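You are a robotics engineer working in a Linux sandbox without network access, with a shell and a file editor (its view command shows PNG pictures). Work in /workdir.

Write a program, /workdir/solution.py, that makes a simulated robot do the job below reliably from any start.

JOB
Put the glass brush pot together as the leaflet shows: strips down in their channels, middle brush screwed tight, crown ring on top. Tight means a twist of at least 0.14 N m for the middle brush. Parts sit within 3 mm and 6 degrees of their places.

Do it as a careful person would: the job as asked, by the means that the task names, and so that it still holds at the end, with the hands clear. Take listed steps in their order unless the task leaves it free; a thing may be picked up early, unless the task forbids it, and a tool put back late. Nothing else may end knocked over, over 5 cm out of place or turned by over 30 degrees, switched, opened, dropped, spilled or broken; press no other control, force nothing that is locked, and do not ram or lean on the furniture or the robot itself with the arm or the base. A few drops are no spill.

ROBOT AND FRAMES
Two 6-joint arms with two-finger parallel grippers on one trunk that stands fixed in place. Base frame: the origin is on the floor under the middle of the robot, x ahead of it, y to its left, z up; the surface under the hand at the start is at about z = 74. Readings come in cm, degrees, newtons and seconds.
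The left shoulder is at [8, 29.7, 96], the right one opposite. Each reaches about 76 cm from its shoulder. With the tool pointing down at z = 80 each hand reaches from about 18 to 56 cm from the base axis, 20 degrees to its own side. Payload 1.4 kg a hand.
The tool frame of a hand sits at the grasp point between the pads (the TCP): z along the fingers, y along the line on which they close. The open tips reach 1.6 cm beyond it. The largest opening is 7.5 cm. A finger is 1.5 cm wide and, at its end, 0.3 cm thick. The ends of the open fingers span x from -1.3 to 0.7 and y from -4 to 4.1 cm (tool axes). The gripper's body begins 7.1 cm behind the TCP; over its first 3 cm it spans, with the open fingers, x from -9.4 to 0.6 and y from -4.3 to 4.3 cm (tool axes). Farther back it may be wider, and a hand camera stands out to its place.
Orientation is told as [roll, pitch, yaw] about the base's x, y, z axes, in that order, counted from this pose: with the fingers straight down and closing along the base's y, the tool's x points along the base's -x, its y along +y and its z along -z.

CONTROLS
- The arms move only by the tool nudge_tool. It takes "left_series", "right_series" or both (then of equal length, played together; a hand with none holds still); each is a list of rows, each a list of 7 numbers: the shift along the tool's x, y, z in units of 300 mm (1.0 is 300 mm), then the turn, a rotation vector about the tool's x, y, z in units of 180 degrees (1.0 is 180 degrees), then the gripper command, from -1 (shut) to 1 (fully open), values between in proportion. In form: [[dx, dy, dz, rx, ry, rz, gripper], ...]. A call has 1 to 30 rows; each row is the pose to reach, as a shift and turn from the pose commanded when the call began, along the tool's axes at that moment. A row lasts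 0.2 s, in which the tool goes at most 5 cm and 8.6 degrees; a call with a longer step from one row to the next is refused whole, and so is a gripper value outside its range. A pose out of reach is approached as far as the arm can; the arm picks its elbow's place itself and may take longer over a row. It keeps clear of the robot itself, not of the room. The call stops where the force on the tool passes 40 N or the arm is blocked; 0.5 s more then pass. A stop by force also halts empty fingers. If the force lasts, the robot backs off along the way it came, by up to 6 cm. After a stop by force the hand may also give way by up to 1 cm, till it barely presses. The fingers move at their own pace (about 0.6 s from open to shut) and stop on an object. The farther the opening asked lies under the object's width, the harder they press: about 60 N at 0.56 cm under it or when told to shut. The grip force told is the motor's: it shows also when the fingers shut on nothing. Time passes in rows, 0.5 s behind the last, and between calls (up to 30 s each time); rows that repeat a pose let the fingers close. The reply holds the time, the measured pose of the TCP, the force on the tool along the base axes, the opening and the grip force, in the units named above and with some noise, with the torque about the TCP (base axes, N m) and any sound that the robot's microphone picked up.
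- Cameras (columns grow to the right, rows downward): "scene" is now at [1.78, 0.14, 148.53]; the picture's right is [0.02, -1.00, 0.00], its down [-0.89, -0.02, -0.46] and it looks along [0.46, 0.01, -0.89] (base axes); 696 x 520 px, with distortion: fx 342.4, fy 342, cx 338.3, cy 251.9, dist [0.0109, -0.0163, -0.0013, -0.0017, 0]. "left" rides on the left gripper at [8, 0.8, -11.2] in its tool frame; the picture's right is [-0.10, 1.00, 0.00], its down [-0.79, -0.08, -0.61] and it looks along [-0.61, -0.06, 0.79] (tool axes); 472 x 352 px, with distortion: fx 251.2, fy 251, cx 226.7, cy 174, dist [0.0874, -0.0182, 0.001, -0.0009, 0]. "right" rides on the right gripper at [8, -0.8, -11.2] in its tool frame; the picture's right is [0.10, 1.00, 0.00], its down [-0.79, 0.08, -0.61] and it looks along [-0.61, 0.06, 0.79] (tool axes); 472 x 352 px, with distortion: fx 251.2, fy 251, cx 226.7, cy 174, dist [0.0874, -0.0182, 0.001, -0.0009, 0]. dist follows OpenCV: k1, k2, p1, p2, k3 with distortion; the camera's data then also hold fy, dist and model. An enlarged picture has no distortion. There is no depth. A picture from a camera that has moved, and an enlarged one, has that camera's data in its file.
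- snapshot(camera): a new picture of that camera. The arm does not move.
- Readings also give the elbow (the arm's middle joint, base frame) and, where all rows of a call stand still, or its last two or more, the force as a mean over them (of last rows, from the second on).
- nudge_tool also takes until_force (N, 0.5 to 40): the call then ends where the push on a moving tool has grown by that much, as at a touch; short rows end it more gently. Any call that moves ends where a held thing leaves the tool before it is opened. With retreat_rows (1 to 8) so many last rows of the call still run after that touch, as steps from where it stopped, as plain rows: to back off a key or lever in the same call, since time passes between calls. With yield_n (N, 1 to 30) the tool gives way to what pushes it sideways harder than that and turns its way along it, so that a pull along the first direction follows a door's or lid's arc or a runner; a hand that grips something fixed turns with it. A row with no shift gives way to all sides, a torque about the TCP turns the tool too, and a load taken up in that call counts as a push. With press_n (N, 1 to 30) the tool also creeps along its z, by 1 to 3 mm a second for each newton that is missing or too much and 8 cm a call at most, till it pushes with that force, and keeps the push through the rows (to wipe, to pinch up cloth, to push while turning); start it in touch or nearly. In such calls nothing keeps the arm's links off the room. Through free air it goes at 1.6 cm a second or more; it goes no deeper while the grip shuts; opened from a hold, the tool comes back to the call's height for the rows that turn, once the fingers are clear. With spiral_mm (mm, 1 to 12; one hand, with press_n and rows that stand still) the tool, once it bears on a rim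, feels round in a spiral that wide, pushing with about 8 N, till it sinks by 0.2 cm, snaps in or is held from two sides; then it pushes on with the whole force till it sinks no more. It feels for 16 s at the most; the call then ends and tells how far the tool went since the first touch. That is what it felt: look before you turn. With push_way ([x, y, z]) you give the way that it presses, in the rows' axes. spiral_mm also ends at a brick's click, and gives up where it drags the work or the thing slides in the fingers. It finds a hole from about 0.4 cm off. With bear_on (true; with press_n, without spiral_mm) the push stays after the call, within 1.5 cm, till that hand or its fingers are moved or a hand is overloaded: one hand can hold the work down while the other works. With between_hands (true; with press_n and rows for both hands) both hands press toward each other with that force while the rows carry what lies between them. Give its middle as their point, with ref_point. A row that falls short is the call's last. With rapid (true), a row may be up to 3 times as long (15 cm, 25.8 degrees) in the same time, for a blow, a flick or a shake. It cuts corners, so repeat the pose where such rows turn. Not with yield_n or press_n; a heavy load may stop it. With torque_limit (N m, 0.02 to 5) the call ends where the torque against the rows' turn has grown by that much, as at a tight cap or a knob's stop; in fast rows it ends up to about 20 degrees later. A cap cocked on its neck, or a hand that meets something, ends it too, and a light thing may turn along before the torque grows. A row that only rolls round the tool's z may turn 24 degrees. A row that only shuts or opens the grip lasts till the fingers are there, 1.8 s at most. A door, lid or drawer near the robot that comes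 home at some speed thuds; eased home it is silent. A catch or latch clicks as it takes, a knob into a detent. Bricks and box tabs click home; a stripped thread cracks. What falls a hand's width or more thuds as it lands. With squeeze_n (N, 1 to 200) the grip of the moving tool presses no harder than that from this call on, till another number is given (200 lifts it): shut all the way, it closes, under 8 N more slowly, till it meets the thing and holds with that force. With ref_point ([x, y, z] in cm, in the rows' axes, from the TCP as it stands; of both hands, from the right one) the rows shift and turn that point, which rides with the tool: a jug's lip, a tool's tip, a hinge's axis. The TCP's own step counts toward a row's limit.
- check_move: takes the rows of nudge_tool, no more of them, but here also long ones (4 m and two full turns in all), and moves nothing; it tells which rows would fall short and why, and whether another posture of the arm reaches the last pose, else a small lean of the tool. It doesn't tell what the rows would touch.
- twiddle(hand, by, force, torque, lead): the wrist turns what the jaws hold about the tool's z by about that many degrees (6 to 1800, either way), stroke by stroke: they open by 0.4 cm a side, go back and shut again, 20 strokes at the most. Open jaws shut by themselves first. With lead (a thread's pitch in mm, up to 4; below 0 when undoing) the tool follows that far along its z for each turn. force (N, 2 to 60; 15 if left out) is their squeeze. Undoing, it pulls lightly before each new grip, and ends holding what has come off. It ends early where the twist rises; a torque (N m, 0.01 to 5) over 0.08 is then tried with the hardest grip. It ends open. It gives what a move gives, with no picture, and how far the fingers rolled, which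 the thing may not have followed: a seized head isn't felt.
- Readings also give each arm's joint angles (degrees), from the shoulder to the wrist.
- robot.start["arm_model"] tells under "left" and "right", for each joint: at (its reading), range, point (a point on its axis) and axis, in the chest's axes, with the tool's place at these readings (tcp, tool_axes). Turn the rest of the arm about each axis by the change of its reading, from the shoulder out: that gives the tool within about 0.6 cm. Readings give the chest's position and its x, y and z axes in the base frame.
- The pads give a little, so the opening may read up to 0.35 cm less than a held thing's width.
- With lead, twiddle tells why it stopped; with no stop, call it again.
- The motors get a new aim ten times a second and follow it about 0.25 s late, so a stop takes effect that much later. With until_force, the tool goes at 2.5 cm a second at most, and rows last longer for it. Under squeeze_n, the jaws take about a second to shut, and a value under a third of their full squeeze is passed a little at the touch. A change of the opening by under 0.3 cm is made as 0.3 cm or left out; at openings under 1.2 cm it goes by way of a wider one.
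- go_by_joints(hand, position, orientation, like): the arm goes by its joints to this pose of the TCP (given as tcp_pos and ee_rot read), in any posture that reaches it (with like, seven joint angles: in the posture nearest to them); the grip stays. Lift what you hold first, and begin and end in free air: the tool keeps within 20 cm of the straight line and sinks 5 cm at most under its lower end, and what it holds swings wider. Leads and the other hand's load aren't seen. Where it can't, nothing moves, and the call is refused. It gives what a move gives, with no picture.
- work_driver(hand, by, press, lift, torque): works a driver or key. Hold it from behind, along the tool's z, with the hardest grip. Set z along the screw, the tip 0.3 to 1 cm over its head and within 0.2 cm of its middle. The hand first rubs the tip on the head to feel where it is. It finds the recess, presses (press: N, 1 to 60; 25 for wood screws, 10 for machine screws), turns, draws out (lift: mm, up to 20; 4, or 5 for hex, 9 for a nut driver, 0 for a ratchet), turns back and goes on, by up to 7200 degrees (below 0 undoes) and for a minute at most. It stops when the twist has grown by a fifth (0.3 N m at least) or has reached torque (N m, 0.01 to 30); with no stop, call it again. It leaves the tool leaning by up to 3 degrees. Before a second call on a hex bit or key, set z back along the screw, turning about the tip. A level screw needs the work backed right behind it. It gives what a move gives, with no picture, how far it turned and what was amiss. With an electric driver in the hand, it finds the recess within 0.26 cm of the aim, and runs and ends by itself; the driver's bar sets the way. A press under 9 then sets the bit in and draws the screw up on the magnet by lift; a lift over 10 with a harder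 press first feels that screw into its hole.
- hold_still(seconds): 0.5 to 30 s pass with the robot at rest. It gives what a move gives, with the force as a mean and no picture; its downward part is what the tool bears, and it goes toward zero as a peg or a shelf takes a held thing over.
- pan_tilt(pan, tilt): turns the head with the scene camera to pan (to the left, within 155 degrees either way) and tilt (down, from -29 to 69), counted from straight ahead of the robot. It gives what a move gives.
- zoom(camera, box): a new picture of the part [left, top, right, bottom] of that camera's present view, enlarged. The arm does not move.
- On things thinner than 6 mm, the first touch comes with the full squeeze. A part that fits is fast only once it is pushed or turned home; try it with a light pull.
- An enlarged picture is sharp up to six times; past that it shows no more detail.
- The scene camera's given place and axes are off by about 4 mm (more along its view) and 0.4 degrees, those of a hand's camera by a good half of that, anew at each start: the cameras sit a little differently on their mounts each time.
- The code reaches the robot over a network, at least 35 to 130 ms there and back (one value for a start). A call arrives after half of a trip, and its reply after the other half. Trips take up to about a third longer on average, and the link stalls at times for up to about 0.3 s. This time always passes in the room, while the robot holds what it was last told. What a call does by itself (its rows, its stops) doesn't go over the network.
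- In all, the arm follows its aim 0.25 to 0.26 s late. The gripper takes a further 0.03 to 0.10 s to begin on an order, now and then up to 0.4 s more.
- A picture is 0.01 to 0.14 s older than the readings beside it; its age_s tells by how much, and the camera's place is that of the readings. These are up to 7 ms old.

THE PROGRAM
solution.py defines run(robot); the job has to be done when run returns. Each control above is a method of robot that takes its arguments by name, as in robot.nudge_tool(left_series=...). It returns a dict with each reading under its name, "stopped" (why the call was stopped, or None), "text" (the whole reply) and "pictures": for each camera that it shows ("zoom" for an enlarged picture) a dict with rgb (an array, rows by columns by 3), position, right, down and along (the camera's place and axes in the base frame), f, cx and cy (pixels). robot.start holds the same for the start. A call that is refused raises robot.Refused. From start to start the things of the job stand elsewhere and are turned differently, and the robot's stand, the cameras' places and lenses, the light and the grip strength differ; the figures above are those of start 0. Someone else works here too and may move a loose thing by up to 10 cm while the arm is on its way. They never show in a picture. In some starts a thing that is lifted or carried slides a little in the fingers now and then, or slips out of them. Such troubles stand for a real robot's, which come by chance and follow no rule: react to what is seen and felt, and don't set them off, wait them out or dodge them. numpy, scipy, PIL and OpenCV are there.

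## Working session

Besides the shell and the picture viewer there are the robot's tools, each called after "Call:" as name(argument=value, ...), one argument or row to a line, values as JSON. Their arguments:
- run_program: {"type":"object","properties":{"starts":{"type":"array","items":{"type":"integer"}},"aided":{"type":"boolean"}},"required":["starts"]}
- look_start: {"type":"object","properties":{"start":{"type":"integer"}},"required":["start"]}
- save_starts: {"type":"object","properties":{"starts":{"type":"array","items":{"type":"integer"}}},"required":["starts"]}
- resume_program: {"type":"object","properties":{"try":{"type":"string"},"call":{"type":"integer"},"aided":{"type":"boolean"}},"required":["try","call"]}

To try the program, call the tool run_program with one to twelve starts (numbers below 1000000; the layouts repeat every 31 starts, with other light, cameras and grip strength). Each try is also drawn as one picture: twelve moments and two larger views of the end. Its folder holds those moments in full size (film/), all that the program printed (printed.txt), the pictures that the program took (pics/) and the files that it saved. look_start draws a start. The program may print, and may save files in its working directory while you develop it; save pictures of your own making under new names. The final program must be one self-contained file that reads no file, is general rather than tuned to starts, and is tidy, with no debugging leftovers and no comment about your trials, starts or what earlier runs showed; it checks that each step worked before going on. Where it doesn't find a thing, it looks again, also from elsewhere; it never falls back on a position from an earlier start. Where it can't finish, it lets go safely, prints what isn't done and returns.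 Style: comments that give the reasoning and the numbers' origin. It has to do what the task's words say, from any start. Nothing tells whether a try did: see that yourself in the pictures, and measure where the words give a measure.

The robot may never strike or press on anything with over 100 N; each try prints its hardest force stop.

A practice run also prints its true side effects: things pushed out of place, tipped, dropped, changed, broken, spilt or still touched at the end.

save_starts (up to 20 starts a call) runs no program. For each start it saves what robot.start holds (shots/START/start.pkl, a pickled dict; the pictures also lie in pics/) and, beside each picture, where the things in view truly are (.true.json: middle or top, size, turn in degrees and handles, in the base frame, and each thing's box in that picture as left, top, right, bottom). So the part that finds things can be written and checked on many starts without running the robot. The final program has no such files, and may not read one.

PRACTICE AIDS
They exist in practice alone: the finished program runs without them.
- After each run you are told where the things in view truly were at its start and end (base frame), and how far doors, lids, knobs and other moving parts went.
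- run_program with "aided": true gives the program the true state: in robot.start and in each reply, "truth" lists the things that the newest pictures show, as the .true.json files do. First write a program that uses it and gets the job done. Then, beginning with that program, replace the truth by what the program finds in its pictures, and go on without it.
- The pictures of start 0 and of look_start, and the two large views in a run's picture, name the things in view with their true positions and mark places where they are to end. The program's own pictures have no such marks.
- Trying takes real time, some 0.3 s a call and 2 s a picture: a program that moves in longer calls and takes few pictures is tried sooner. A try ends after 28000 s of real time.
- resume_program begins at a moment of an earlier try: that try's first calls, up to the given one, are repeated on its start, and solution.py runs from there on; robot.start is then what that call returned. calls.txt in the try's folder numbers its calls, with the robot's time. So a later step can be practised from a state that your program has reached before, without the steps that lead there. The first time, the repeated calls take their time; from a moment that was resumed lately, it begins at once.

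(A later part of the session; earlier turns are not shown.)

```bash
cd /workdir; cat src/g_plan.py; cat dev/wrap.py
```

```text
# ---------------------------------------------------------------- choosing grips

STANDOFF = 6.0  # a hand comes to a grip, and leaves it, this far along its fingers
LIFT = 7.0      # takes a part over the holders, and the brush off its peg
HOVER = 2.0     # above its entry a part is first looked at


class Hold:
    """An arm's grip on a part, and how wide its fingers open for it."""

    def __init__(self, arm, pose, width, opening):
        self.arm, self.pose, self.width, self.opening = arm, pose, width, opening


class Planner:
    """Rates grips by the room that they leave. Scores are points, and -inf where a grip can't be had."""

    def __init__(self, rig):
        self.rig, self.bench = rig, rig.bench
        self.mishaps = []  # tool poses at which something went wrong
        self.places_known = {}

    def gaps(self, arm, tools, openings, blocks):
        """The arm's least gap at each pose; beyond the fingers it has to keep 0.6 cm more."""
        balls = arm.balls(arm.solve(tools), np.broadcast_to(openings, tools.shape[:-2]))
        balls[..., 3] += 0.6 * (balls[..., 3] > 1)
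        return np.minimum(room(blocks, balls), own_gap(balls) + 1.2)

    def ease(self, arm, tools):
        """Up to three points for joints far from their ends all along a way (the second axis)."""
        least = joint_room(arm.solve(tools)).min(1)
        return np.where(least > 3, np.minimum(least, 15) / 5, -np.inf)

    def dread(self, tools):
        """Points off for being near an earlier mishap."""
        points = np.zeros(tools.shape[:-2])
        for mishap in self.mishaps:
            cm, degrees = distance(mishap, tools)
            points += 3 * np.exp(-(cm / 3) ** 2 - (degrees / 35) ** 2)
        return points

    def picks(self, arm, thing, grips):
        """For each of the grips, the score of picking the thing up, and the best way to do so."""
        part, blocks = thing.part, self.bench.blocks(without=thing)
        poses = (part.turns[:, None] @ grips.poses).reshape(-1, 4, 4)
        tools, widths = thing.pose @ poses, np.tile(grips.widths, len(part.turns))
        way = tools[:, None] @ shift(z=-np.array([0, 1.5, 3.5, STANDOFF]))
        scores = self.ease(arm, np.concatenate([way, shift(z=LIFT) @ tools[:, None]], 1))
        scores[room([], placed_balls(tools, hand_balls(widths))) < 0] = -np.inf
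        # The fingers open as wide as there is room for, by up to 1.2 cm a side, with 0.4 to spare.
        spare, live = np.zeros(len(tools)), np.flatnonzero(scores > -np.inf)
        for side in (0.2, 0.6, 1.1, 1.6):
            gaps = self.gaps(arm, way[live], widths[live, None] + 2 * side, blocks).min(1, initial=9)
            if side == 0.2:
                scores[live] += 5 * np.minimum(gaps, 0.35)
            live = live[gaps > 0]
            spare[live] = side
        scores = np.where(spare > 0.2, scores + 2.5 * spare - self.dread(tools) - 6 * thing.doubt, -np.inf)
        # What lies under something else had better wait.
        above = [block for other in self.bench.loose if other is not thing for block in other.blocks]
        if room(above, placed_balls(shift(z=np.array([1.5, 3.0])) @ thing.pose, part.balls)).min() < -0.2:
            scores -= 4
        # Between equals, the nearer arm takes it.
        scores -= length(thing.pose[:3, 3] - arm.foot[:3, 3]) / 40
        count = len(grips.poses)
        best = scores.reshape(-1, count).argmax(0) * count + np.arange(count)
        holds = [Hold(arm, poses[k], widths[k], widths[k] + 2 * max(spare[k] - 0.4, 0.4)) for k in best]
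        return scores[best] - grips.costs, holds

    def places(self, arm, part, seats, poses, widths):
        """For seats (rows) and grips (columns), the score of putting the part in, and the height to let go at."""
        heights = np.unique(np.minimum([0.0, 0.7, 1.5, 2.5, 4.0, 6.0], part.drop))
        blocks = self.bench.blocks(loose=False) + [tube(-1.6, 1.6, Pot.FLOOR, 4.2).at(self.bench.pot.pose)] * (part is RING)
        tools = (seats[:, None] @ poses).reshape(-1, 4, 4)
        widths = np.tile(widths, len(seats))
        way = shift(z=np.linspace(part.drop, part.entry + HOVER + 0.5, 3)) @ tools[:, None]
        scores, release = np.full((2, len(tools)), -np.inf)
        ease = self.ease(arm, way)
        live = np.flatnonzero(ease > -np.inf)
        live = live[self.gaps(arm, way[live], widths[live, None], blocks).min(1, initial=9) > 0.2]
        for height in heights[::-1]:
            out = shift(z=height) @ tools[live, None] @ shift(z=-np.array([0, 2.0, STANDOFF]))
            points = np.minimum(ease[live], self.ease(arm, out))
            live, out, points = (values[points > -np.inf] for values in (live, out, points))
            free = self.gaps(arm, out, widths[live, None] + 1.2, blocks).min(1, initial=9) > 0.15
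            live = live[free]
            scores[live], release[live] = points[free] - 0.5 * height, height
        # It helps if the head sees the entry past the hand.
        for index in np.flatnonzero(scores > -np.inf) if part is STRIP else ():
            entry = placed(seats[index // len(poses)], [(0, 0, part.entry), (0, 0, part.entry + 3)])
            scores[index] -= blocked(self.rig.head[:3, 3], entry, arm.balls(arm.solve(way[index, -1]), 2.0)).mean()
        return scores.reshape(len(seats), -1), release.reshape(len(seats), -1)

    def all_places(self, arm, part):
        """places for all seats and grips of a part; they are worked out anew only if the pot has moved."""
        seats, grips = self.bench.pot.pose @ part.seats, part.grips
        key = arm, part, self.bench.pot.pose.tobytes()
        if key not in self.places_known:
            self.places_known[key] = self.places(arm, part, seats, grips.poses, grips.widths)[0]
        return self.places_known[key] - self.dread(seats[:, None] @ grips.poses)

    def choose(self, part, free):
        """Which loose part to take next, how, and for which of the free seats; None if none can be gripped."""
        things, grips = [thing for thing in self.bench.loose if thing.part is part], part.grips
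        options = {}
        for arm in self.rig.arms:
            onward = self.all_places(arm, part)[free]
            if part is STRIP:
                # Passing it to the other hand costs four points, and passing it back again as many more.
                others = self.all_places(self.rig.other(arm), part)[free] - grips.costs
                passed = np.where(grips.partners, others[:, None], -np.inf).max(2)
                onward = np.maximum(np.maximum(onward, passed - 4), -9)
            for row, thing in enumerate(things):
                scores, holds = self.picks(arm, thing, grips)
                for column, totals in enumerate(scores + onward):
                    if totals.max() > options.get((row, column), (-np.inf,))[0]:
                        options[row, column] = totals.max(), holds[totals.argmax()]
        if not options:
            return None
        # Seats are dealt out so that the sum is best, and then the surest pair goes first.
        table = np.full((len(things), len(free)), -50.0)
        for pair, (score, _) in options.items():
            table[pair] = score
        row, column = max(zip(*linear_sum_assignment(table, maximize=True)), key=lambda pair: table[pair])
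        return things[row], options[row, column][1], free[column]

    def choose_roughly(self):
        """A loose strip and a grip that is good enough to carry it nearer; or None."""
        best, choice = -np.inf, None
        for thing in [thing for thing in self.bench.loose if thing.part is STRIP]:
            for arm in self.rig.arms:
                scores, holds = self.picks(arm, thing, STRIP.rough_grips)
                if scores.max() > best:
                    best, choice = scores.max(), (thing, holds[scores.argmax()])
        return choice

    def seat_for(self, arm, free, wanted):
        """The seat that the arm can put its part in as it holds it, and the height to let go at; or None."""
        seats = self.bench.pot.pose @ arm.part.seats[free]
        scores, release = self.places(arm, arm.part, seats, inverse(arm.grasp)[None], np.array([arm.gap]))
        scores = scores[:, 0] - self.dread(seats @ inverse(arm.grasp)) + 2 * (np.array(free) == wanted)
        best = scores.argmax()
        return (free[best], release[best, 0]) if scores[best] > (-2 if arm.part is STRIP else -np.inf) else None

    def meeting(self, giver, free, wanted):
        """Where the giver is to hold its part, and how the other hand takes it there."""
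        part, taker, grips = giver.part, self.rig.other(giver), giver.part.grips
        scores = (self.all_places(taker, part)[free] + 2 * (np.array(free) == wanted)[:, None]).max(0)
        # A grip that fits no seat is still of use: the first hand can then take the part back another way.
        scores = np.maximum(scores, -12) - grips.costs
        out = shift(z=-np.array([0, 2.0, STANDOFF]))
        given = placed_balls(inverse(giver.grasp) @ out, hand_balls(np.full(3, giver.gap + 2.0)))
        coming = placed_balls(grips.poses[:, None] @ out, hand_balls(np.tile(grips.widths[:, None] + 2.4, 3)))
        for balls in (given, coming):
            balls[..., 3] += 0.5 * (balls[..., 3] > 1)
        gaps = np.array([min(ball_gap(given[0], balls).min(), ball_gap(given, balls[0]).min()) for balls in coming])
        scores = np.where(gaps > 0.5, scores + np.minimum(gaps, 2.5), -np.inf)
        # The hands meet above the table, so that nothing falls far, and not above the pot.
        random, blocks = self.rig.random, self.bench.blocks()
        middles = random.uniform((32, -12, TABLE + 10), (56, 32, TABLE + 26), (12000, 3))
        middles = middles[length((middles - self.bench.pot.pose[:3, 3])[:, :2]) > 14]
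        poses = frame(Rotation.random(len(middles), random).as_matrix(), middles) @ shift(*-part.middle)
        giving = self.ease(giver, (poses @ inverse(giver.grasp))[:, None] @ out[::2])
        poses, giving = poses[giving > 0], giving[giving > 0]
        for grip in [grip for grip in np.argsort(-scores)[:60] if scores[grip] > -np.inf]:
            tools = poses @ grips.poses[grip]
            points = giving + self.ease(taker, tools[:, None] @ out[::2]) - self.dread(tools) - poses[:, 2, 3] / 15
            for best in [best for best in np.argsort(-points)[:40] if points[best] > -np.inf]:
                arms = [arm.balls(arm.solve(tool @ out[::2]), 4.0)
                        for arm, tool in ((giver, poses[best] @ inverse(giver.grasp)), (taker, tools[best]))]
                apart = min(ball_gap(a[:, None, :11], b).min() for a, b in (arms, arms[::-1]))
                clear = min(room(blocks, np.vstack(arms)).min(), room(blocks, placed_balls(poses[best], part.balls)))
                if min(apart, clear, own_gap(np.vstack(arms)).min() + 2) > 2.5:
                    return poses[best], Hold(taker, grips.poses[grip], grips.widths[grip], grips.widths[grip] + 2.4)
        raise Setback("the hands find no way to meet")

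    def resting_place(self, arm):
        """The tool's pose that lays the arm's part down just above a free spot of the table."""
        part, random, blocks = arm.part, self.rig.random, self.bench.blocks()
        poses = shift(*random.uniform((28, -50), (52, 50), (9000, 2)).T) @ spin(Z, random.uniform(0, 360, 9000))
        poses = poses @ random.choice([rest for rest in part.rests if part is RING or rest[Z, Z] < 0.1], 9000)
        poses = poses @ shift(*-part.middle)
        poses[:, Z, 3] += TABLE + 1.0 - placed(poses, part.corners)[..., Z].min(-1)
        tools = poses @ inverse(arm.grasp)
        way = np.stack([tools, tools @ shift(z=-STANDOFF), shift(z=LIFT) @ tools], 1)
        live = np.flatnonzero(self.ease(arm, way) > 1)[:1000]
        gaps = np.minimum(self.gaps(arm, way[live], arm.gap + 1.5, blocks).min(1, initial=9) * 3,
                          room(blocks, placed_balls(poses[live], part.balls), floor=0))
        if not len(live) or gaps.max() < 0:
            raise Setback(f"there is no place to lay the {part.name} down")
        # 36 cm from its foot, an arm can close its hand from all sides.
        away = length((placed(poses[live], [part.middle])[:, 0] - arm.foot[:3, 3])[:, :2])
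        return tools[live[np.where(gaps < 0, -np.inf, np.minimum(gaps, 4) - abs(away - 36) / 4).argmax()]]

    def stroke(self, brush):
        """The arm that can turn the seated brush farthest at one go, and its tool's poses along that stroke."""
        grips, blocks, strokes = BRUSH.grips, self.bench.blocks(without=brush), []
        clockwise = shift(z=BRUSH.THREAD / 2) @ self.bench.pot.pose @ BRUSH.seats[::-1]
        for arm in self.rig.arms:
            for grip, cost in zip(grips.poses, grips.costs):
                tools = clockwise @ grip
                way = tools[:, None] @ shift(z=-np.array([0, STANDOFF]))
                points = self.ease(arm, way) - self.dread(tools)
                live = np.flatnonzero(points > -np.inf)
                points[live[self.gaps(arm, way[live], 5.5, blocks).min(1, initial=9) < 0.3]] = -np.inf
                for steps in (12, 9, 6, 4):
                    windows = (np.arange(len(tools))[:, None] + np.arange(steps + 1)) % len(tools)
                    best = windows[points[windows].min(1).argmax()]
                    # The steeper the hand, the smaller the circle that it has to go round.
                    strokes.append((points[best].min() + steps - 3 * cost - 2 * grip[2, 2], arm, tools[best]))
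        score, arm, tools = max(strokes, key=lambda stroke: stroke[0])
        if score == -np.inf:
            raise Setback("no hand can turn the middle brush")
        return arm, tools

# ---- development wrapper
import pickle, time as _time, traceback
np.set_printoptions(precision=2,suppress=True,linewidth=200)
_LOG=[];_T0=_time.time();_C0=_time.process_time();_STATE={'calls':0,'truth':None,'t':0,'pics':0}
def say(*a):
    line=f'[{_STATE["calls"]} t{_STATE["t"]:.0f} r{_time.time()-_T0:.0f} c{_time.process_time()-_C0:.0f}] '+' '.join(f'{x:.2f}' if isinstance(x,(float,np.floating)) else str(x) for x in a)
    open('trace.txt','a').write(line+'\n')
def _pack(p): return dict(rgb=p.raw,f=p.focal,cx=p.centre[0],cy=p.centre[1],pose=p.pose.copy(),balance=p.balance,blockers=p.blockers,joints=p.joints,play=p.play,n=p.n)
_pinit=Picture.__init__
def _init(self,data,pose,balance,blockers):
    _pinit(self,data,pose,balance,blockers);self.raw=cv2.imencode('.jpg',np.asarray(data['rgb']),[cv2.IMWRITE_JPEG_QUALITY,98,cv2.IMWRITE_JPEG_SAMPLING_FACTOR,cv2.IMWRITE_JPEG_SAMPLING_FACTOR_444])[1];self.balance=balance;self.n=_STATE['calls']
Picture.__init__=_init
def keep(kind,**kw):
    with open('log.pkl','ab') as f: pickle.dump(dict(kind=kind,n=_STATE['calls'],truth=_STATE['truth'],**kw),f)
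class _Proxy:
    def __init__(s,r): s._r=r;s.start=r.start;s.Refused=r.Refused
    def __getattr__(s,name):
        f=getattr(s._r,name)
        def g(**kw):
            r=f(**kw);_STATE['calls']+=1;_STATE['t']=r.get('t',_STATE['t'])
            if r.get('truth'): _STATE['truth']=r['truth']
            extra=[l for l in r['text'].split('\n') if l.strip() and l.split(':')[0] not in r and 'allow a turn' not in l and 'pics/' not in l and not l.startswith(('chest','head pan'))]
            if name not in('zoom','snapshot') and (r.get('stopped') or extra): say('   !',name,r.get('stopped'),' | '.join(extra)[:300])
            _STATE['last']=r
            return r
        return g
def _things(ts): return [(_name(t.part),t.pose.copy()) for t in ts]
def _name(p): return [k for k in('POT','STRIP','BRUSH','RING','LEAFLET','STRIP_TRAY','RING_TRAY') if globals()[k] is p][0]
def _bench(b): return dict(pot=b.pot.pose,furniture=_things(b.furniture),cloth=[(c.low,c.high) for c in b.cloth],loose=_things(b.loose),seated=_things(b.seated))
def _state(rig): return dict(bench=_bench(rig.bench),head=rig.head,arms=[dict(errors=a.errors,joints=a.joints,aim=a.aim,gap=a.gap,opening=a.opening,grasp=a.grasp,part=a.part and _name(a.part),mount=a.mount,play=a.play) for a in rig.arms])
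def _hook(cls,name):
    def deco(f):
        old=getattr(cls,name)
        setattr(cls,name,lambda self,*a,**k:f(old,self,*a,**k))
    return deco
def _tw(a,b):
    t=to_twist(inverse(a)@b);return f'{t[:3]} {np.degrees(t[3:]).round(1)}'
def _gname(p,w): return 'w%.1f z%.1f lean%.0f'%(w,placed(p,[(0,0,.9)])[0,2],np.degrees(np.arccos(-p[2,2])))
@_hook(Arm,'calibrate')
def _(old,self,picture,pot,seen,cov):
    old(self,picture,pot,seen,cov)
    keep('cal',arm=self.name,sighting=self.sightings[-1],pot=pot)
    if len(self.sightings)>4: say('cal',self.name,len(self.sightings),'before',_tw(pot,seen),'after',_tw(pot,self.camera(picture.joints,picture.play)@inverse(picture.pose)@seen))
@_hook(Surveyor,'locate')
def _(old,self,rough,pictures):
    f=old(self,rough,pictures)
    keep('locate',part=_name(rough.part),rough=rough.pose,pictures=[_pack(p) for p in pictures],bench=_bench(self.bench),pose=f and f.pose,seen=f and f.seen)
    say('located',_name(rough.part),*([None] if f is None else (placed(f.pose,[rough.part.middle])[0],'z',f.pose[:3,2],'x',f.pose[:3,0],'share',f.share,'like',f.likeness)))
    return f
@_hook(Surveyor,'recognise')
def _(old,self,part,pictures,expected,covariance,*a,**k):
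    f=old(self,part,pictures,expected,covariance,*a,**k)
    keep('recognise',part=_name(part),expected=expected,covariance=covariance,pictures=[_pack(p) for p in pictures],pose=f.pose,seen=f.seen,**_state(self.rig))
    say('  recog',_name(part),_tw(expected,f.pose),'share',f.share,f.counts,'like',f.likeness,'sd',np.sqrt(np.diag(f.covariance))[:3])
    return f
@_hook(Rig,'send')
def _(old,self,arm,path,**k):
    aim,q=arm.aim.copy(),arm.joints.copy();s=old(self,arm,path,**k)
    keep('send',arm=arm.name,aim0=aim,q0=q,path=np.array(path),q=arm.joints.copy(),force=arm.force,torque=arm.torque,gap=arm.gap,opening=arm.opening,stopped=s,options=k,held=bool(arm.part),t=_STATE['t'])
    return s
@_hook(Rig,'reach')
def _(old,self,arm,tool,*a,**k):
    n=_STATE['calls']
    try: return old(self,arm,tool,*a,**k)
    finally: say('  reach',arm.name,_STATE['calls']-n,'calls, off',(arm.tool-tool)[:3,3],distance(arm.tool,tool)[1],'F',arm.force)
@_hook(Job,'take')
def _(old,self,hold,thing,rough=False):
    say('TAKE','ROUGH roll %.0f'%np.degrees(np.arctan2(hold.pose[1,1],hold.pose[0,1])) if rough else '',hold.arm.name,_name(thing.part),placed(thing.pose,[thing.part.middle])[0],_gname(hold.pose,hold.width),'open',hold.opening,'q',hold.arm.solve(thing.pose@hold.pose).round())
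    keep('take',hold=hold.pose,pose=thing.pose,**_state(self.rig))
    old(self,hold,thing,rough);say('  gap',hold.arm.gap)
    if rough: self.rig.picture(hold.arm,thing.corners,2.0)
@_hook(Job,'enter')
def _(old,self,arm,entry):
    _STATE['entry']=entry
    try: r=old(self,arm,entry);say('  ENTERED' if r else '  MISSED');return r
    finally: _STATE['entry']=None
@_hook(Rig,'steer')
def _(old,self,arm,tool):
    r=old(self,arm,tool)
    if _STATE.get('entry') is not None: say('    step',(inverse(_STATE['entry'])@arm.tool@arm.grasp)[:3,3])
    return r
@_hook(Planner,'choose')
def _(old,self,part,free):
    keep('choose',part=_name(part),free=list(free),mishaps=list(self.mishaps),**_state(self.rig));return old(self,part,free)
@_hook(Surveyor,'sight_pot')
def _(old,self,arm,picture):
    r=old(self,arm,picture)
    if r is None: say('  POT NOT SEEN',arm.name);keep('nopot',pictures=[_pack(picture)],**_state(self.rig))
    return r
def _tr(word):
    return [{k:v for k,v in t.items() if k not in('box','size','boxes')} for t in (_STATE['truth'] or []) if word in str(t.get('name',t))]

def _b(word): return [(t['centre'],t['yaw'],t['tilt']) for t in (_STATE['truth'] or []) if word in t['name']]
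def _terr(rig,part,pose):
    T=[t for t in (_STATE['truth'] or []) if part.name in t['name']];P=[t for t in (_STATE['truth'] or []) if t['name']=='brush pot']
    if not T or not P: return ''
    c=placed(pose,[part.middle])[0];c[:2]+=np.array(P[0]['centre'][:2])-rig.bench.pot.pose[:2,3]
    return min((c-t['centre'] for t in T),key=length)
@_hook(Surveyor,'see_held')
def _(old,self,arm,*a):
    r=old(self,arm,*a);say('  held off seat',_tw(_STATE['seat'],r[0].pose),'vs truth',_terr(self.rig,arm.part,r[0].pose));return r
@_hook(Job,'put_in')
def _(old,self,arm,seat,release):
    say('LINE UP',arm.name,seat[:3,3],'q',arm.solve(shift(z=arm.part.entry)@seat@inverse(arm.grasp)).round())
    _STATE['seat']=shift(z=arm.part.entry)@seat;old(self,arm,seat,release);say('  released at',release)
_search=search
def search(model,pictures,expected,*a):
    f=_search(model,pictures,expected,*a)
    if model is not POT:
        _STATE.setdefault('seats',[]).append('%.2f/%d/%.2f'%(f.share,f.count,(inverse(expected)@f.pose)[2,3]));_STATE['seatpic']=pictures[0]
    return f
@_hook(Surveyor,'find_seated')
def _(old,self,part):
    _STATE['seats']=[];r=old(self,part);say('SEATS',part.name,r,*_STATE['seats']);keep('seats',part=_name(part),pictures=[_pack(_STATE['seatpic'])],**_state(self.rig));return r
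@_hook(Job,'lay_down')
def _(old,self): say('LAY DOWN');return old(self)
_print=print
def print(*a): say('PRINT',*a);_print(*a)
_run=run
def run(robot):
    try: _run(_Proxy(robot))
    except Exception: say(traceback.format_exc());raise
    finally: say('done')
@_hook(Surveyor,'pot_now')
def _(old,self,sh):
    global fit
    _fit=fit;got=[]
    def f2(*a,**k): got.append(_fit(*a,**k));return got[-1]
    fit=f2
    try: r=old(self,sh)
    finally: fit=_fit
    say('  pot now',_tw(self.bench.pot.pose,got[0].pose),'share',got[0].share,'tried',got[0].tried);return r
```

```bash
cd /workdir; cat src/c_vision.py
```

```text
# ---------------------------------------------------------------- pictures and model fitting

def camera_pose(data):
    axes = Rotation.from_matrix(np.array([data["right"], data["down"], data["along"]]).T).as_matrix()
    return frame(axes, data["position"])


def white_balance(rgb):
    """Factors that take out a camera's colour cast: most of the room is grey."""
    pixels = np.reshape(rgb, (-1, 3)).astype(float)
    grey = pixels.mean(1, keepdims=True)
    plain = (np.ptp(pixels, axis=1) < 0.25 * grey[:, 0]) & (grey[:, 0] > 50) & (grey[:, 0] < 235)
    return np.median(grey[plain] / pixels[plain], 0) if plain.sum() > 100 else np.ones(3)


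class Picture:
    """An enlarged (hence undistorted) picture, with the camera's best known pose."""

    def __init__(self, data, pose, balance, blockers):
        self.rgb = cv2.GaussianBlur(np.float32(data["rgb"] * balance), (0, 0), 0.7)
        self.focal, self.centre = data["f"], np.array([data["cx"], data["cy"]])
        self.size = np.array(self.rgb.shape[1::-1])
        self.pose = pose
        self.blockers = blockers  # balls of the robot that may stand in the view
        self.lowest = 0.0         # what lies lower counts as hidden
        self.joints = self.play = None
        self.maps = {}

    @property
    def eye(self):
        return self.pose[:3, 3]

    def project(self, points):
        local = (points - self.eye) @ self.pose[:3, :3]
        return local[..., :2] / np.maximum(local[..., 2:], 1e-3) * self.focal + self.centre

    def rays(self, pixels):
        flat = (np.asarray(pixels, float) - self.centre) / self.focal
        return np.concatenate([flat, np.ones_like(flat[..., :1])], -1) @ self.pose[:3, :3].T

    def at_height(self, pixels, z):
        rays = self.rays(pixels)
        return self.eye + rays * (z - self.eye[2]) / np.minimum(rays[..., 2:], -1e-3)

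    def scale(self, point):
        """Pixels per cm at that point."""
        return self.focal / max((point - self.eye) @ self.pose[:3, 2], 3.0)

    def shows(self, points):
        pixels = self.project(points)
        inside = ((pixels > 3) & (pixels < self.size - 4)).all(-1)
        return inside & (points[:, Z] > self.lowest) & ~blocked(self.eye, points, self.blockers)

    def hidden(self):
        """The pixels that the robot covers."""
        mask = np.zeros(self.rgb.shape[:2], np.uint8)
        for ball in self.blockers:
            if (ball[:3] - self.eye) @ self.pose[:3, 2] > ball[3] + 1.5:
                centre = np.clip(self.project(ball[:3]), -1e4, 1e4).astype(int)
                cv2.circle(mask, tuple(centre.tolist()), int(ball[3] * self.scale(ball[:3])), 1, -1)
        return mask > 0

    def map(self, colour):
        if colour not in self.maps:
            self.maps[colour] = colour(self.rgb).astype(np.float32)
        return self.maps[colour]


def blocked(eye, points, balls):
    """Which points do the balls hide from the eye?"""
    reach = length(points - eye)[:, None]
    middles = balls[:, :3] - eye
    along = (points - eye) / reach @ middles.T
    aside = (middles ** 2).sum(1) - along ** 2
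    return ((aside < balls[:, 3] ** 2) & (along > balls[:, 3] + 1.5) & (along < reach)).any(1)


def sample(image, pixels):
    pixels = pixels.astype(np.float32)
    return cv2.remap(image, pixels[..., 0], pixels[..., 1], cv2.INTER_LINEAR, borderMode=cv2.BORDER_REPLICATE)


def ramp(values, low, high):
    return np.clip((values - low) / (high - low), 0, 1)


# Colour maps, 0 to 1. They are ratios, so shade and exposure matter little; the lower ends lie
# above what the brown trays and the grey table reach under a colour cast.

def redness(rgb):
    red, green = rgb[..., 0], np.maximum(rgb[..., 1], rgb[..., 2])
    glossy = ramp(red - green, 42, 75) * (rgb[..., 1] < 1.25 * rgb[..., 2])
    return np.maximum(ramp((red - green) / (red + green + 20), 0.17, 0.40), glossy)


def tealness(rgb):
    green = np.minimum(rgb[..., 1], rgb[..., 2] * 1.15)
    return ramp((green - rgb[..., 0]) / (green + rgb[..., 0] + 20), 0.08, 0.2) * (rgb[..., 2] < 1.35 * rgb[..., 1])


def brownness(rgb):
    red, green, blue = np.moveaxis(rgb, -1, 0)
    return ramp((red - blue) / (red + blue + 10), 0.10, 0.17) * (1 - redness(rgb)) * (red > 1.15 * green)


def yellowness(rgb):
    yellow = np.minimum(rgb[..., 0], rgb[..., 1] * 1.25)
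    return ramp((yellow - rgb[..., 2]) / (yellow + rgb[..., 2] + 30), 0.2, 0.36)


def blueness(rgb):
    return ramp((rgb[..., 2] - rgb[..., 0]) / (rgb[..., 2] + rgb[..., 0] + 20), 0.12, 0.25) * (
        rgb[..., 2] > 1.2 * rgb[..., 1])


def blackness(rgb):
    return ramp(rgb.max(-1), 75, 35)


def bushiness(rgb):
    """Black, with the gaps between the middle brush's tufts filled: about 10 px in an enlarged picture of it."""
    return cv2.morphologyEx(blackness(rgb), cv2.MORPH_CLOSE, cv2.getStructuringElement(cv2.MORPH_ELLIPSE, (19, 19)))


def brightness(rgb):
    return rgb.min(-1) / 255


def whiteness(rgb):
    return ramp(rgb.min(-1), 140, 190)


def bristliness(rgb):
    """White bristles on a light table differ from it only by their fine light and dark lines."""
    grey = rgb.mean(-1)
    plain = ramp(np.ptp(rgb, axis=-1) / (grey + 20), 0.3, 0.2)
    lines = abs(grey - cv2.GaussianBlur(grey, (0, 0), 1.6)) / (grey + 30) * cv2.erode(plain, np.ones((5, 5)))
    lines = cv2.GaussianBlur(lines, (0, 0), 2.5)
    grain = np.percentile(lines[plain > 0.9], 25) if (plain > 0.9).any() else 0
    return ramp(lines - 1.5 * grain, 0.002, 0.013) * plain


def lit_teal(rgb):
    """The pot's top faces catch more light than its walls."""
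    return tealness(rgb) * rgb[..., 1] / 200


class Solid:
    """A convex body that knows its outline as seen from any side."""

    def __init__(self, corners, spacing=0.25):
        self.corners = np.array(corners, float)
        planes = ConvexHull(self.corners).equations
        self.planes = planes[np.unique(planes.round(4) + 0.0, axis=0, return_index=True)[1]]
        touches = abs(self.corners @ self.planes[:, :3].T + self.planes[:, 3]) < 1e-3
        marks = []
        for i, j in zip(*np.triu_indices(len(self.corners), 1)):
            faces = np.flatnonzero(touches[i] & touches[j])
            if len(faces) == 2:
                edge = self.corners[j] - self.corners[i]
                count = max(1, round(length(edge) / spacing))
                marks += [(self.corners[i] + edge * (k + 0.5) / count, unit(edge), faces) for k in range(count)]
        self.points, self.tangents, self.faces = map(np.array, zip(*marks))

    def outline(self, eye):
        """Points on the outline, and there the direction out of the body, square to the sight line."""
        facing = self.planes[:, :3] @ eye + self.planes[:, 3] > 0
        on = facing[self.faces[:, 0]] != facing[self.faces[:, 1]]
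        points = self.points[on]
        outward = unit(np.cross(self.tangents[on], points - eye))
        outward *= np.sign((outward * (points - self.corners.mean(0))).sum(1))[:, None]
        return points, outward

    def entry(self, eye, points):
        """Where sight lines enter the body (0 at the eye, 1 at the point); infinite if they miss it."""
        rate = (points - eye) @ self.planes[:, :3].T
        when = -(self.planes[:, :3] @ eye + self.planes[:, 3]) / np.where(abs(rate) < 1e-9, 1e-9, rate)
        enter, leave = np.where(rate < 0, when, -np.inf).max(1), np.where(rate >= 0, when, np.inf).min(1)
        return np.where(enter < leave, enter, np.inf)


def joint_outline(eye, solids, screens=()):
    """The outline of several solids of one colour, less what other solids screen."""
    found = []
    for solid in solids:
        points, outward = solid.outline(eye)
        keep = np.ones(len(points), bool)
        for other in solids:
            if other is not solid:
                keep &= np.isinf(other.entry(eye, points + 0.1 * outward))
        for screen in screens:
            keep &= screen.entry(eye, points - 0.08 * outward) > 1
        found.append((points[keep], outward[keep]))
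    return [np.vstack(column) for column in zip(*found)]


def find_edges(picture, colour, pixels, normals, reach):
    """Along each normal, where the colour map drops within reach (px), and whether it does at all."""
    step = max(reach / 12, 0.5)
    offsets = np.arange(-int(reach / step) - 3, int(reach / step) + 4) * step
    spots = pixels[:, None] + offsets[:, None] * normals[:, None]
    profile = sample(picture.map(colour), spots)
    drop = profile[:, :-4] - profile[:, 4:]
    offsets, rows = offsets[2:-2], np.arange(len(pixels))
    window = np.exp(-0.5 * (offsets / reach) ** 2)
    best = (drop * window).argmax(1)
    found = drop[rows, best] > 0.1
    if step < 1 and colour is not bushiness:
        # The maps aren't linear in a blurred edge's mix, so the raw colours give the exact place.
        rgb = sample(picture.rgb, spots)
        drop = length(rgb[:, 1:-3] - rgb[:, 3:-1])
        best = np.where(abs(offsets - offsets[best][:, None]) <= 1.5, drop, -1).argmax(1)
    best = np.clip(best, 1, len(offsets) - 2)
    before, peak, after = (drop[rows, best + k] for k in (-1, 0, 1))
    between = np.clip(0.5 * (before - after) / np.minimum(before - 2 * peak + after, -1e-6), -0.5, 0.5)
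    return offsets[best] + between * step, found


class Fit:
    """A model's pose and its covariance; per picture, where it is seen and how many edge points bear it out."""

    def __init__(self, pose, covariance, seen, tried, met):
        self.pose, self.covariance, self.seen, self.counts = pose, covariance, seen, met
        self.tried, self.count, self.share = tried.sum(), met.sum(), met.sum() / max(tried.sum(), 1)


def match_edges(model, picture, pose, reach):
    """For each colour of the model's outline: its points, the nearest edges, their normals, and how they count."""
    for colour, points, outward in model.outline(placed(inverse(pose), [picture.eye])[0]):
        shown = picture.shows(placed(pose, points))
        if not shown.any():
            continue
        points, outward, world = points[shown], outward[shown] @ pose[:3, :3].T, placed(pose, points[shown])
        pixels = picture.project(world)
        # The outward direction is square to the edge in space, but not quite so in the picture.
        tangent = np.cross(outward, unit(world - picture.eye))
        normals = unit((picture.project(world + 0.01 * tangent) - pixels)[:, ::-1] * [1, -1])
        normals *= np.sign((normals * (picture.project(world + 0.01 * outward) - pixels)).sum(1))[:, None]
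        span = max(reach * picture.scale(world.mean(0)), 2.5)
        offsets, found = find_edges(picture, colour, pixels, normals, span)
        yield points, pixels + normals * offsets[:, None], normals, found, span


def fit(model, pictures, expected, covariance, reach, start=None, slack=0.01):
    """Pull a model onto the edges in the pictures, looking within reach (cm) at first and its grain at last.

    Each camera after the first may stand about slack (cm) off its given place.
    """
    pose = expected if start is None else start
    offsets = np.zeros((len(pictures), 3))
    prior = block_diag(np.linalg.inv(covariance), 1e4 * np.eye(3), np.eye(offsets.size - 3) / slack ** 2)
    for reach in [reach * 0.65 ** k for k in range(12) if reach * 0.65 ** k > model.grain] + [model.grain] * 2:
        matches = [(index, *match) for index, picture in enumerate(pictures)
                   for match in match_edges(model, picture, shift(*offsets[index]) @ pose, reach)]
        for _ in range(2):
            information, slope = prior.copy(), prior @ np.r_[to_twist(inverse(expected) @ pose), offsets.ravel()]
            tried, met = np.zeros((2, len(pictures)))
            for index, points, targets, normals, found, span in matches:
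                picture, seen = pictures[index], shift(*offsets[index]) @ pose
                local = placed(inverse(picture.pose) @ seen, points)
                miss = ((picture.project(placed(seen, points)) - targets) * normals).sum(1)
                pull = np.c_[normals, -(normals * local[:, :2]).sum(1) / local[:, 2]]
                pull = pull * picture.focal / local[:, 2:] @ picture.pose[:3, :3].T
                jacobian = np.c_[pull @ pose[:3, :3], np.cross(points, pull @ pose[:3, :3]),
                                 np.kron(np.eye(len(pictures))[index], pull)]
                # Cauchy weights; neighbours on one edge err alike, so six count as one.
                weight = found / (miss ** 2 + (span / 5) ** 2) / 6
                information += jacobian.T @ (jacobian * weight[:, None])
                slope += jacobian.T @ (weight * miss)
                tried[index] += len(points)
                met[index] += (found & (abs(miss) < 0.45 * span)).sum()
            step = -np.linalg.solve(information, slope)
            pose, offsets = pose @ from_twist(step[:6]), offsets + step[6:].reshape(-1, 3)
    return Fit(pose, np.linalg.inv(information)[:6, :6], shift(*offsets.T) @ pose, tried, met)


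def search(model, pictures, expected, covariance, reach, tries, good):
    """Fit from the expected pose, then from others within its spread, until a share of good is borne out."""
    draws = np.random.default_rng(0).multivariate_normal(np.zeros(6), covariance, tries)
    draws[0] = 0
    best = None
    for draw in draws:
        found = fit(model, pictures, expected, covariance, reach, expected @ from_twist(draw))
        if best is None or found.share * found.count > best.share * best.count:
            best = found
        if best.share >= good and best.count >= 40:
            break
    return best


class Skin:
    """A part's surface in one colour; the screen is a box of the part that may hide some of it."""

    def __init__(self, colour, blocks, spacing, worth=1.0, screen=None):
        self.colour, self.worth, self.screen = colour, worth, screen
        self.points, self.areas = (np.vstack(column).astype(np.float32)
                                   for column in zip(*(block.patches(spacing) for block in blocks)))
        self.area = length(self.areas).sum()


class Evidence:
    """What some pictures say for and against a part's being somewhere.

    unknown holds, per picture, the pixels that other things cover and that say nothing.
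    """

    def __init__(self, part, pictures, unknown):
        self.part, self.pictures, self.unknown = part, pictures, unknown
        self.random = np.random.default_rng(0)
        self.gains = {}

    def gain(self, index, skin, blur):
        """Per pixel, what it is worth if the skin lies there. Blurred, it draws a search from farther off."""
        if (index, skin, blur) not in self.gains:
            picture = self.pictures[index]
            gain = np.where(self.unknown[index], -0.15, 2 * picture.map(skin.colour) - 1).astype(np.float32)
            gain[[0, -1]] = gain[:, [0, -1]] = -0.15
            if blur:
                middle = picture.at_height(picture.size / 2, TABLE)
                gain = cv2.GaussianBlur(gain, (0, 0), max(blur * picture.scale(middle), 1)) + 0.3
            self.gains[index, skin, blur] = gain
        return self.gains[index, skin, blur]

    def likeness_in(self, index, poses, blur=0):
        """For each pose, the square cm that have the colour they should have, less those that haven't."""
        picture, total = self.pictures[index], 0
        eyes = placed(inverse(poses), [picture.eye]).astype(np.float32)
        for skin in self.part.skins:
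            sights = eyes - skin.points
            area = np.maximum(np.einsum("...i,...i", sights, skin.areas), 0) / length(eyes)
            if skin.screen is not None:
                area *= ~skin.screen.hides(skin.points, sights)
            local = placed((inverse(picture.pose) @ poses).astype(np.float32), skin.points)
            pixels = local[..., :2] / np.maximum(local[..., 2:], 1) * picture.focal + picture.centre
            total = total + skin.worth * (area * sample(self.gain(index, skin, blur), pixels)).sum(-1)
        return total

    def likeness(self, poses, blur=0):
        return np.mean([self.likeness_in(index, poses, blur) for index in range(len(self.pictures))], 0)

    def climb(self, poses, climbers, vary):
        """The better ones of many poses climb by ever smaller random steps; gives them with the best first."""
        poses = poses[np.argsort(-self.likeness(poses, 0.2))[:climbers]]
        for step in range(16):
            trials = np.concatenate([poses[:, None], vary(np.repeat(poses[:, None], 13, 1), 0.88 ** step)], 1)
            scores = self.likeness(trials.reshape(-1, 4, 4), 0.2 if step < 7 else 0).reshape(len(poses), -1)
            order = np.argsort(-scores.max(1))
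            poses = trials[order, scores.argmax(1)[order]]
        return poses

    def hunt(self, where, floor, seeds=3000, climbers=50):
        """Likely poses of a part that rests on a floor: seeds are thrown on its colour, and climb."""
        part, picture, skin, random = self.part, self.pictures[0], self.part.skins[0], self.random
        rows, columns = np.nonzero((picture.map(skin.colour) > 0.5) & where & ~self.unknown[0])
        if len(rows) < 10:
            return []
        poses = spin(Z, random.uniform(*part.headings, seeds)) @ random.choice(part.rests, seeds)
        poses[:, 2, 3] = floor - placed(poses, part.corners)[..., 2].min(-1)
        anchors = placed(poses, random.choice(skin.points, seeds)[:, None])[:, 0]
        poses[:, :3, 3] += picture.at_height(random.choice(np.c_[columns, rows], seeds), anchors[:, 2:]) - anchors

        def vary(poses, size):
            shape = poses.shape[:2] + (6,)
            twists = random.normal(size=shape) * (random.random(shape) < 0.5) * part.strides * size
            poses = poses @ shift(*part.middle) @ from_twist(twists) @ shift(*-part.middle)
            # One picture can't tell the depth, so the part is slid along the sight line till it
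            # rests on the floor. Two can, and it need only stay above the floor.
            height = placed(poses, part.corners)[..., 2].min(-1) - floor
            drop = height if len(self.pictures) == 1 else np.minimum(height + 0.3, 0)
            sights = placed(poses, [part.middle])[..., 0, :] - picture.eye
            poses[..., :3, 3] -= sights * (drop / sights[..., 2])[..., None]
            return poses

        return list(self.climb(poses, climbers, vary))

    def around(self, expected, covariance):
        """Likely poses of a part whose pose is known within a spread."""
        def vary(poses, size):
            return poses @ from_twist(0.3 * size * self.random.multivariate_normal(np.zeros(6), covariance, poses.shape[:-2]))

        return list(self.climb(vary(np.tile(expected, (600, 1, 1)), 4), 12, vary))

    def judge(self, poses, covariance, slack, expected=None):
        """Fit the outline from the best few poses that differ, and take what edges and colours bear out best."""
        part, starts = self.part, []
        for pose in poses:
            if len(starts) < 5 and all(part.apart(pose, start) > 1.0 for start in starts):
                starts.append(pose)
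        if expected is None:
            starts += [start @ twin for start in starts[:2] for twin in part.twins]
        fits = [fit(part, self.pictures, start if expected is None else expected, covariance, 0.5, start, slack)
                for start in starts]
        for found in fits:
            found.likeness = np.mean([self.likeness_in(index, seen[None]) for index, seen in enumerate(found.seen)])
            found.merit = found.likeness + 0.2 * found.share * found.count / len(self.pictures)
        return max(fits, key=lambda found: found.merit)


def shadow(picture, bodies, margin=0):
    """The pixels that convex bodies, each given by its corners, cover."""
    mask = np.zeros(picture.rgb.shape[:2], np.uint8)
    for corners in bodies:
        if ((corners - picture.eye) @ picture.pose[:3, 2]).min() > 3:
            pixels = np.clip(picture.project(corners), -1e4, 1e4)
            cv2.fillConvexPoly(mask, cv2.convexHull(pixels.round().astype(np.int32)), 1)
    return cv2.dilate(mask, np.ones((2 * margin + 1,) * 2)) > 0
```

```bash
cd /workdir; for s in 1 2 5; do echo == $s; grep -n -A14 "ROUGH" runs/017_start$s/trace.txt | cut -c1-220 | head -40; done
```

```text
== 1
139:[275 t409 r1142 c112] TAKE ROUGH roll 165 left STRIP [52.34 14.38 75.27] w1.6 z12.2 lean75 open 2.95 q [ -2.  62. -25. -39. -16.  74.]
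140-[277 t414 r1148 c113]   recog STRIP [-0.06 -0.21  0.19] [0.1 0.2 0.1] share 0.99 [84.] like 14.44 sd [0.08 0.24 0.04]
141-[278 t416 r1150 c113]   reach left 1 calls, off [ 0.15 -0.03  0.05] 0.47 F [-7.   0.3  0.6]
142-[279 t417 r1153 c113]   reach left 1 calls, off [0.04 0.08 0.11] 0.44 F [-2.6  0.   1. ]
143-[280 t419 r1156 c113]   gap 1.26
144-[282 t421 r1161 c113] LAY DOWN
145-[292 t440 r1200 c120] located STRIP [28.6   1.07 74.85] z [0.85 0.52 0.01] x [ 0.52 -0.85 -0.09] share 0.95 like 26.40
146-[292 t440 r1201 c121] TAKE  left STRIP [28.12  1.06 75.14] w3.1 z6.1 lean90 open 5.50 q [-59.  44.   7. -42.   1. -93.]
147-[294 t446 r1209 c122]   recog STRIP [-0.12  0.13  0.15] [ 0.1  0.2 -0.3] share 0.96 [81.] like 14.06 sd [0.02 0.11 0.07]
148-[296 t449 r1212 c122]   reach left 2 calls, off [ 0.06 -0.02 -0.08] 0.30 F [0.2 0.4 0.5]
149-[297 t451 r1214 c122]   reach left 1 calls, off [ 0.04 -0.11  0.1 ] 0.24 F [-0.4  0.1  0.3]
150-[298 t452 r1217 c122]   gap 2.91
151-[301 t463 r1240 c122] TAKE  right STRIP [40.   26.13 90.55] w1.3 z12.2 lean75 open 3.70 q [  41.   63.  -28. -132.   69.   -6.]
152-[305 t469 r1256 c124]   recog STRIP [ 0.01 -0.08  0.17] [-2.6  0.5  2.4] share 0.83 [74. 55.] like 4.58 sd [0.03 0.19 0.02]
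153-[306 t472 r1261 c124]   reach right 1 calls, off [ 0.06  0.06 -0.15] 0.21 F [3.6 1.7 0.6]
--
174:[342 t526 r1383 c135] TAKE ROUGH roll 150 left STRIP [58.18 -1.5  75.87] w2.0 z12.3 lean75 open 4.43 q [-27.  69. -40. -57.  -9. -96.]
175-[345 t530 r1389 c135]   recog STRIP [-0.06 -0.07 -0.13] [-0.1  0.1  0.2] share 0.95 [82.] like 12.86 sd [0.04 0.07 0.12]
176-[346 t532 r1391 c135]   reach left 1 calls, off [-0.07  0.14 -0.17] 0.47 F [ 1.  -0.6  0.4]
177-[347 t534 r1393 c135]   reach left 1 calls, off [ 0.08 -0.11  0.  ] 0.41 F [-12.8   6.4   0.7]
178-[348 t537 r1397 c135]   gap 1.23
179-[350 t538 r1402 c135] LAY DOWN
180-[360 t558 r1448 c143] located STRIP None
181-[362 t564 r1460 c148] located STRIP None
182-[367 t577 r1489 c154] located STRIP None
183-[369 t584 r1505 c159] located STRIP None
184-[383 t608 r1545 c165] located STRIP None
185-[386 t616 r1561 c170] located STRIP None
186-[397 t634 r1585 c171] PRINT Setback: no strip is within reach.
187-[399 t637 r1590 c171]   pot now [-0.01  0.01  0.  ] [-0.  -0.   0.1] share 0.77 tried 280.00
188-[400 t637 r1603 c175] SEATS strip [4] 1.00/30/-0.12 1.00/34/0.00 0.86/30/0.03 1.00/31/-0.08 0.00/0/0.00 0.88/29/-0.12
== 2
164:[335 t507 r1330 c128] TAKE ROUGH roll 135 left STRIP [60.76 -5.69 75.73] w2.0 z0.5 lean90 open 3.38 q [-36.  66. -22. -87.  16. -69.]
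165-[338 t512 r1337 c129]   recog STRIP [ 0.04 -0.13 -0.02] [-0.2  0.4 -1. ] share 0.99 [125.] like 32.98 sd [0.17 0.16 0.1 ]
166-[339 t514 r1339 c129]   reach left 1 calls, off [-0.13 -0.07 -0.09] 0.08 F [-8.9  4.9  2.7]
167-[340 t516 r1340 c129]   reach left 1 calls, off [-0.1  -0.03  0.01] 0.24 F [-3.7  1.9  1.4]
168-[341 t518 r1344 c129]   gap 0.34
169-[343 t520 r1348 c129] LAY DOWN
170-[353 t539 r1394 c136] located STRIP None
171-[355 t545 r1408 c141] located STRIP None
172-[360 t557 r1429 c145] located STRIP None
173-[363 t563 r1444 c150] located STRIP None
174-[379 t592 r1495 c155] located STRIP None
175-[382 t600 r1511 c160] located STRIP None
176-[394 t622 r1543 c162] PRINT Setback: no strip is within reach.
177-[396 t626 r1549 c162]   pot now [-0. -0.  0.] [-0.  0.  0.] share 0.75 tried 287.00
178-[397 t626 r1560 c166] SEATS strip [4] 0.93/28/-0.06 0.97/36/-0.00 0.87/26/-0.01 0.94/29/0.01 0.00/0/0.00 0.90/26/-0.12
== 5
147:[282 t426 r1228 c115] TAKE ROUGH roll 165 left STRIP [62.37 25.3  75.54] w0.7 z0.4 lean105 open 2.07 q [-10.  54. -12. -63.  13.  86.]
148-[284 t430 r1234 c115]   recog STRIP [-0.07 -0.14  0.12] [ 0.6 -0.1 -0.3] share 0.98 [122.] like 24.48 sd [0.08 0.26 0.18]
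149-[286 t433 r1238 c115]   reach left 2 calls, off [ 0.02 -0.02 -0.09] 0.06 F [-2.7  0.2 -1.6]
150-[288 t435 r1241 c115]   reach left 2 calls, off [ 0.03  0.03 -0.  ] 0.29 F [-1.4  0.   0.4]
151-[289 t437 r1244 c115]   gap 0.34
152-[291 t438 r1248 c115] LAY DOWN
153-[301 t457 r1290 c123] located STRIP None
154-[303 t462 r1302 c127] located STRIP None
155-[308 t472 r1321 c132] located STRIP None
156-[310 t479 r1334 c136] located STRIP None
157-[318 t494 r1365 c141] located STRIP None
158-[320 t499 r1376 c145] located STRIP None
159-[329 t515 r1406 c150] located STRIP None
160-[331 t520 r1418 c155] located STRIP None
161-[341 t539 r1446 c156] PRINT Setback: no strip is within reach.
```

```bash
cd /workdir; cat dev/lib.py | head -60; ls runs/017_start2 runs/017_start2/film; sed -n 340,356p runs/017_start2/calls.txt | cut -c1-250
```

```text
import glob
for f in sorted(glob.glob('/workdir/src/[a-z]_*.py')): exec(compile(open(f).read(),f,'exec'))
from dev.tools import survey, show, load, pics
import pickle,time,sys
np.set_printoptions(precision=2,suppress=True,linewidth=160)
def draw(pic,items,scale=2,im=None):
    if im is None: im=cv2.resize(np.clip(pic.rgb,0,255).astype(np.uint8),None,fx=scale,fy=scale,interpolation=cv2.INTER_CUBIC)
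    for model,pose in items:
        for c,p,o in model.outline(placed(inverse(pose),[pic.eye])[0]):
            for u in (pic.project(placed(pose,p))+.5)*scale-.5: cv2.circle(im,tuple(np.round(np.clip(u,-1e4,1e4)*16).astype(int)),14,(255,255,0) if model is not BRUSH else (0,255,0),-1,cv2.LINE_AA,4)
        if model is STRIP:
            p,o=STRIP.tufts.outline(placed(inverse(pose),[pic.eye])[0])
            for u in (pic.project(placed(pose,p))+.5)*scale-.5: cv2.circle(im,tuple(np.round(np.clip(u,-1e4,1e4)*16).astype(int)),12,(0,255,255),-1,cv2.LINE_AA,4)
        for b in getattr(model,'fittings',[]):
            for u in (pic.project(placed(pose,b.corners()))+.5)*scale-.5: cv2.circle(im,tuple(np.round(u*16).astype(int)),24,(0,255,0),-1,cv2.LINE_AA,4)
    return im
def log(path):
    out=[]
    with open(f'/workdir/runs/{path}/log.pkl','rb') as f:
        while True:
            try: out.append(pickle.load(f))
            except EOFError: return out
def unpack(d):
    d=dict(d);d['rgb']=cv2.imdecode(d['rgb'],-1);p=Picture(d,d['pose'],d['balance'],d['blockers']);p.joints,p.play=d['joints'],d['play'];return p
def unbench(d):
    b=Bench();th=lambda l:[Thing(globals()[n],p) for n,p in l]
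    b.pot=Thing(POT,d['pot']);b.furniture=th(d['furniture']);b.cloth=[Block(*c) for c in d['cloth']];b.loose=th(d['loose']);b.seated=th(d['seated']);return b
runs/017_start2:
calls.txt
film
film.png
log.pkl
pics
printed.txt
solution.py
trace.txt

runs/017_start2/film:
00_0s.png
01_47s.png
02_142s.png
03_222s.png
04_430s.png
05_660s.png
06_912s.png
07_1125s.png
08_1541s.png
09_1900s.png
10_2464s.png
11_2611s.png
340 515.7 s nudge_tool
341 518.4 s nudge_tool
342 518.5 s zoom
343 520.3 s nudge_tool
344 524.1 s nudge_tool
345 528.3 s nudge_tool
346 530.7 s nudge_tool
347 531.7 s nudge_tool
348 533.5 s nudge_tool
349 535.5 s nudge_tool
350 535.6 s zoom
351 536.9 s zoom
352 539.2 s nudge_tool
353 539.3 s zoom
354 545.1 s nudge_tool
355 545.2 s zoom
356 552.4 s nudge_tool
```

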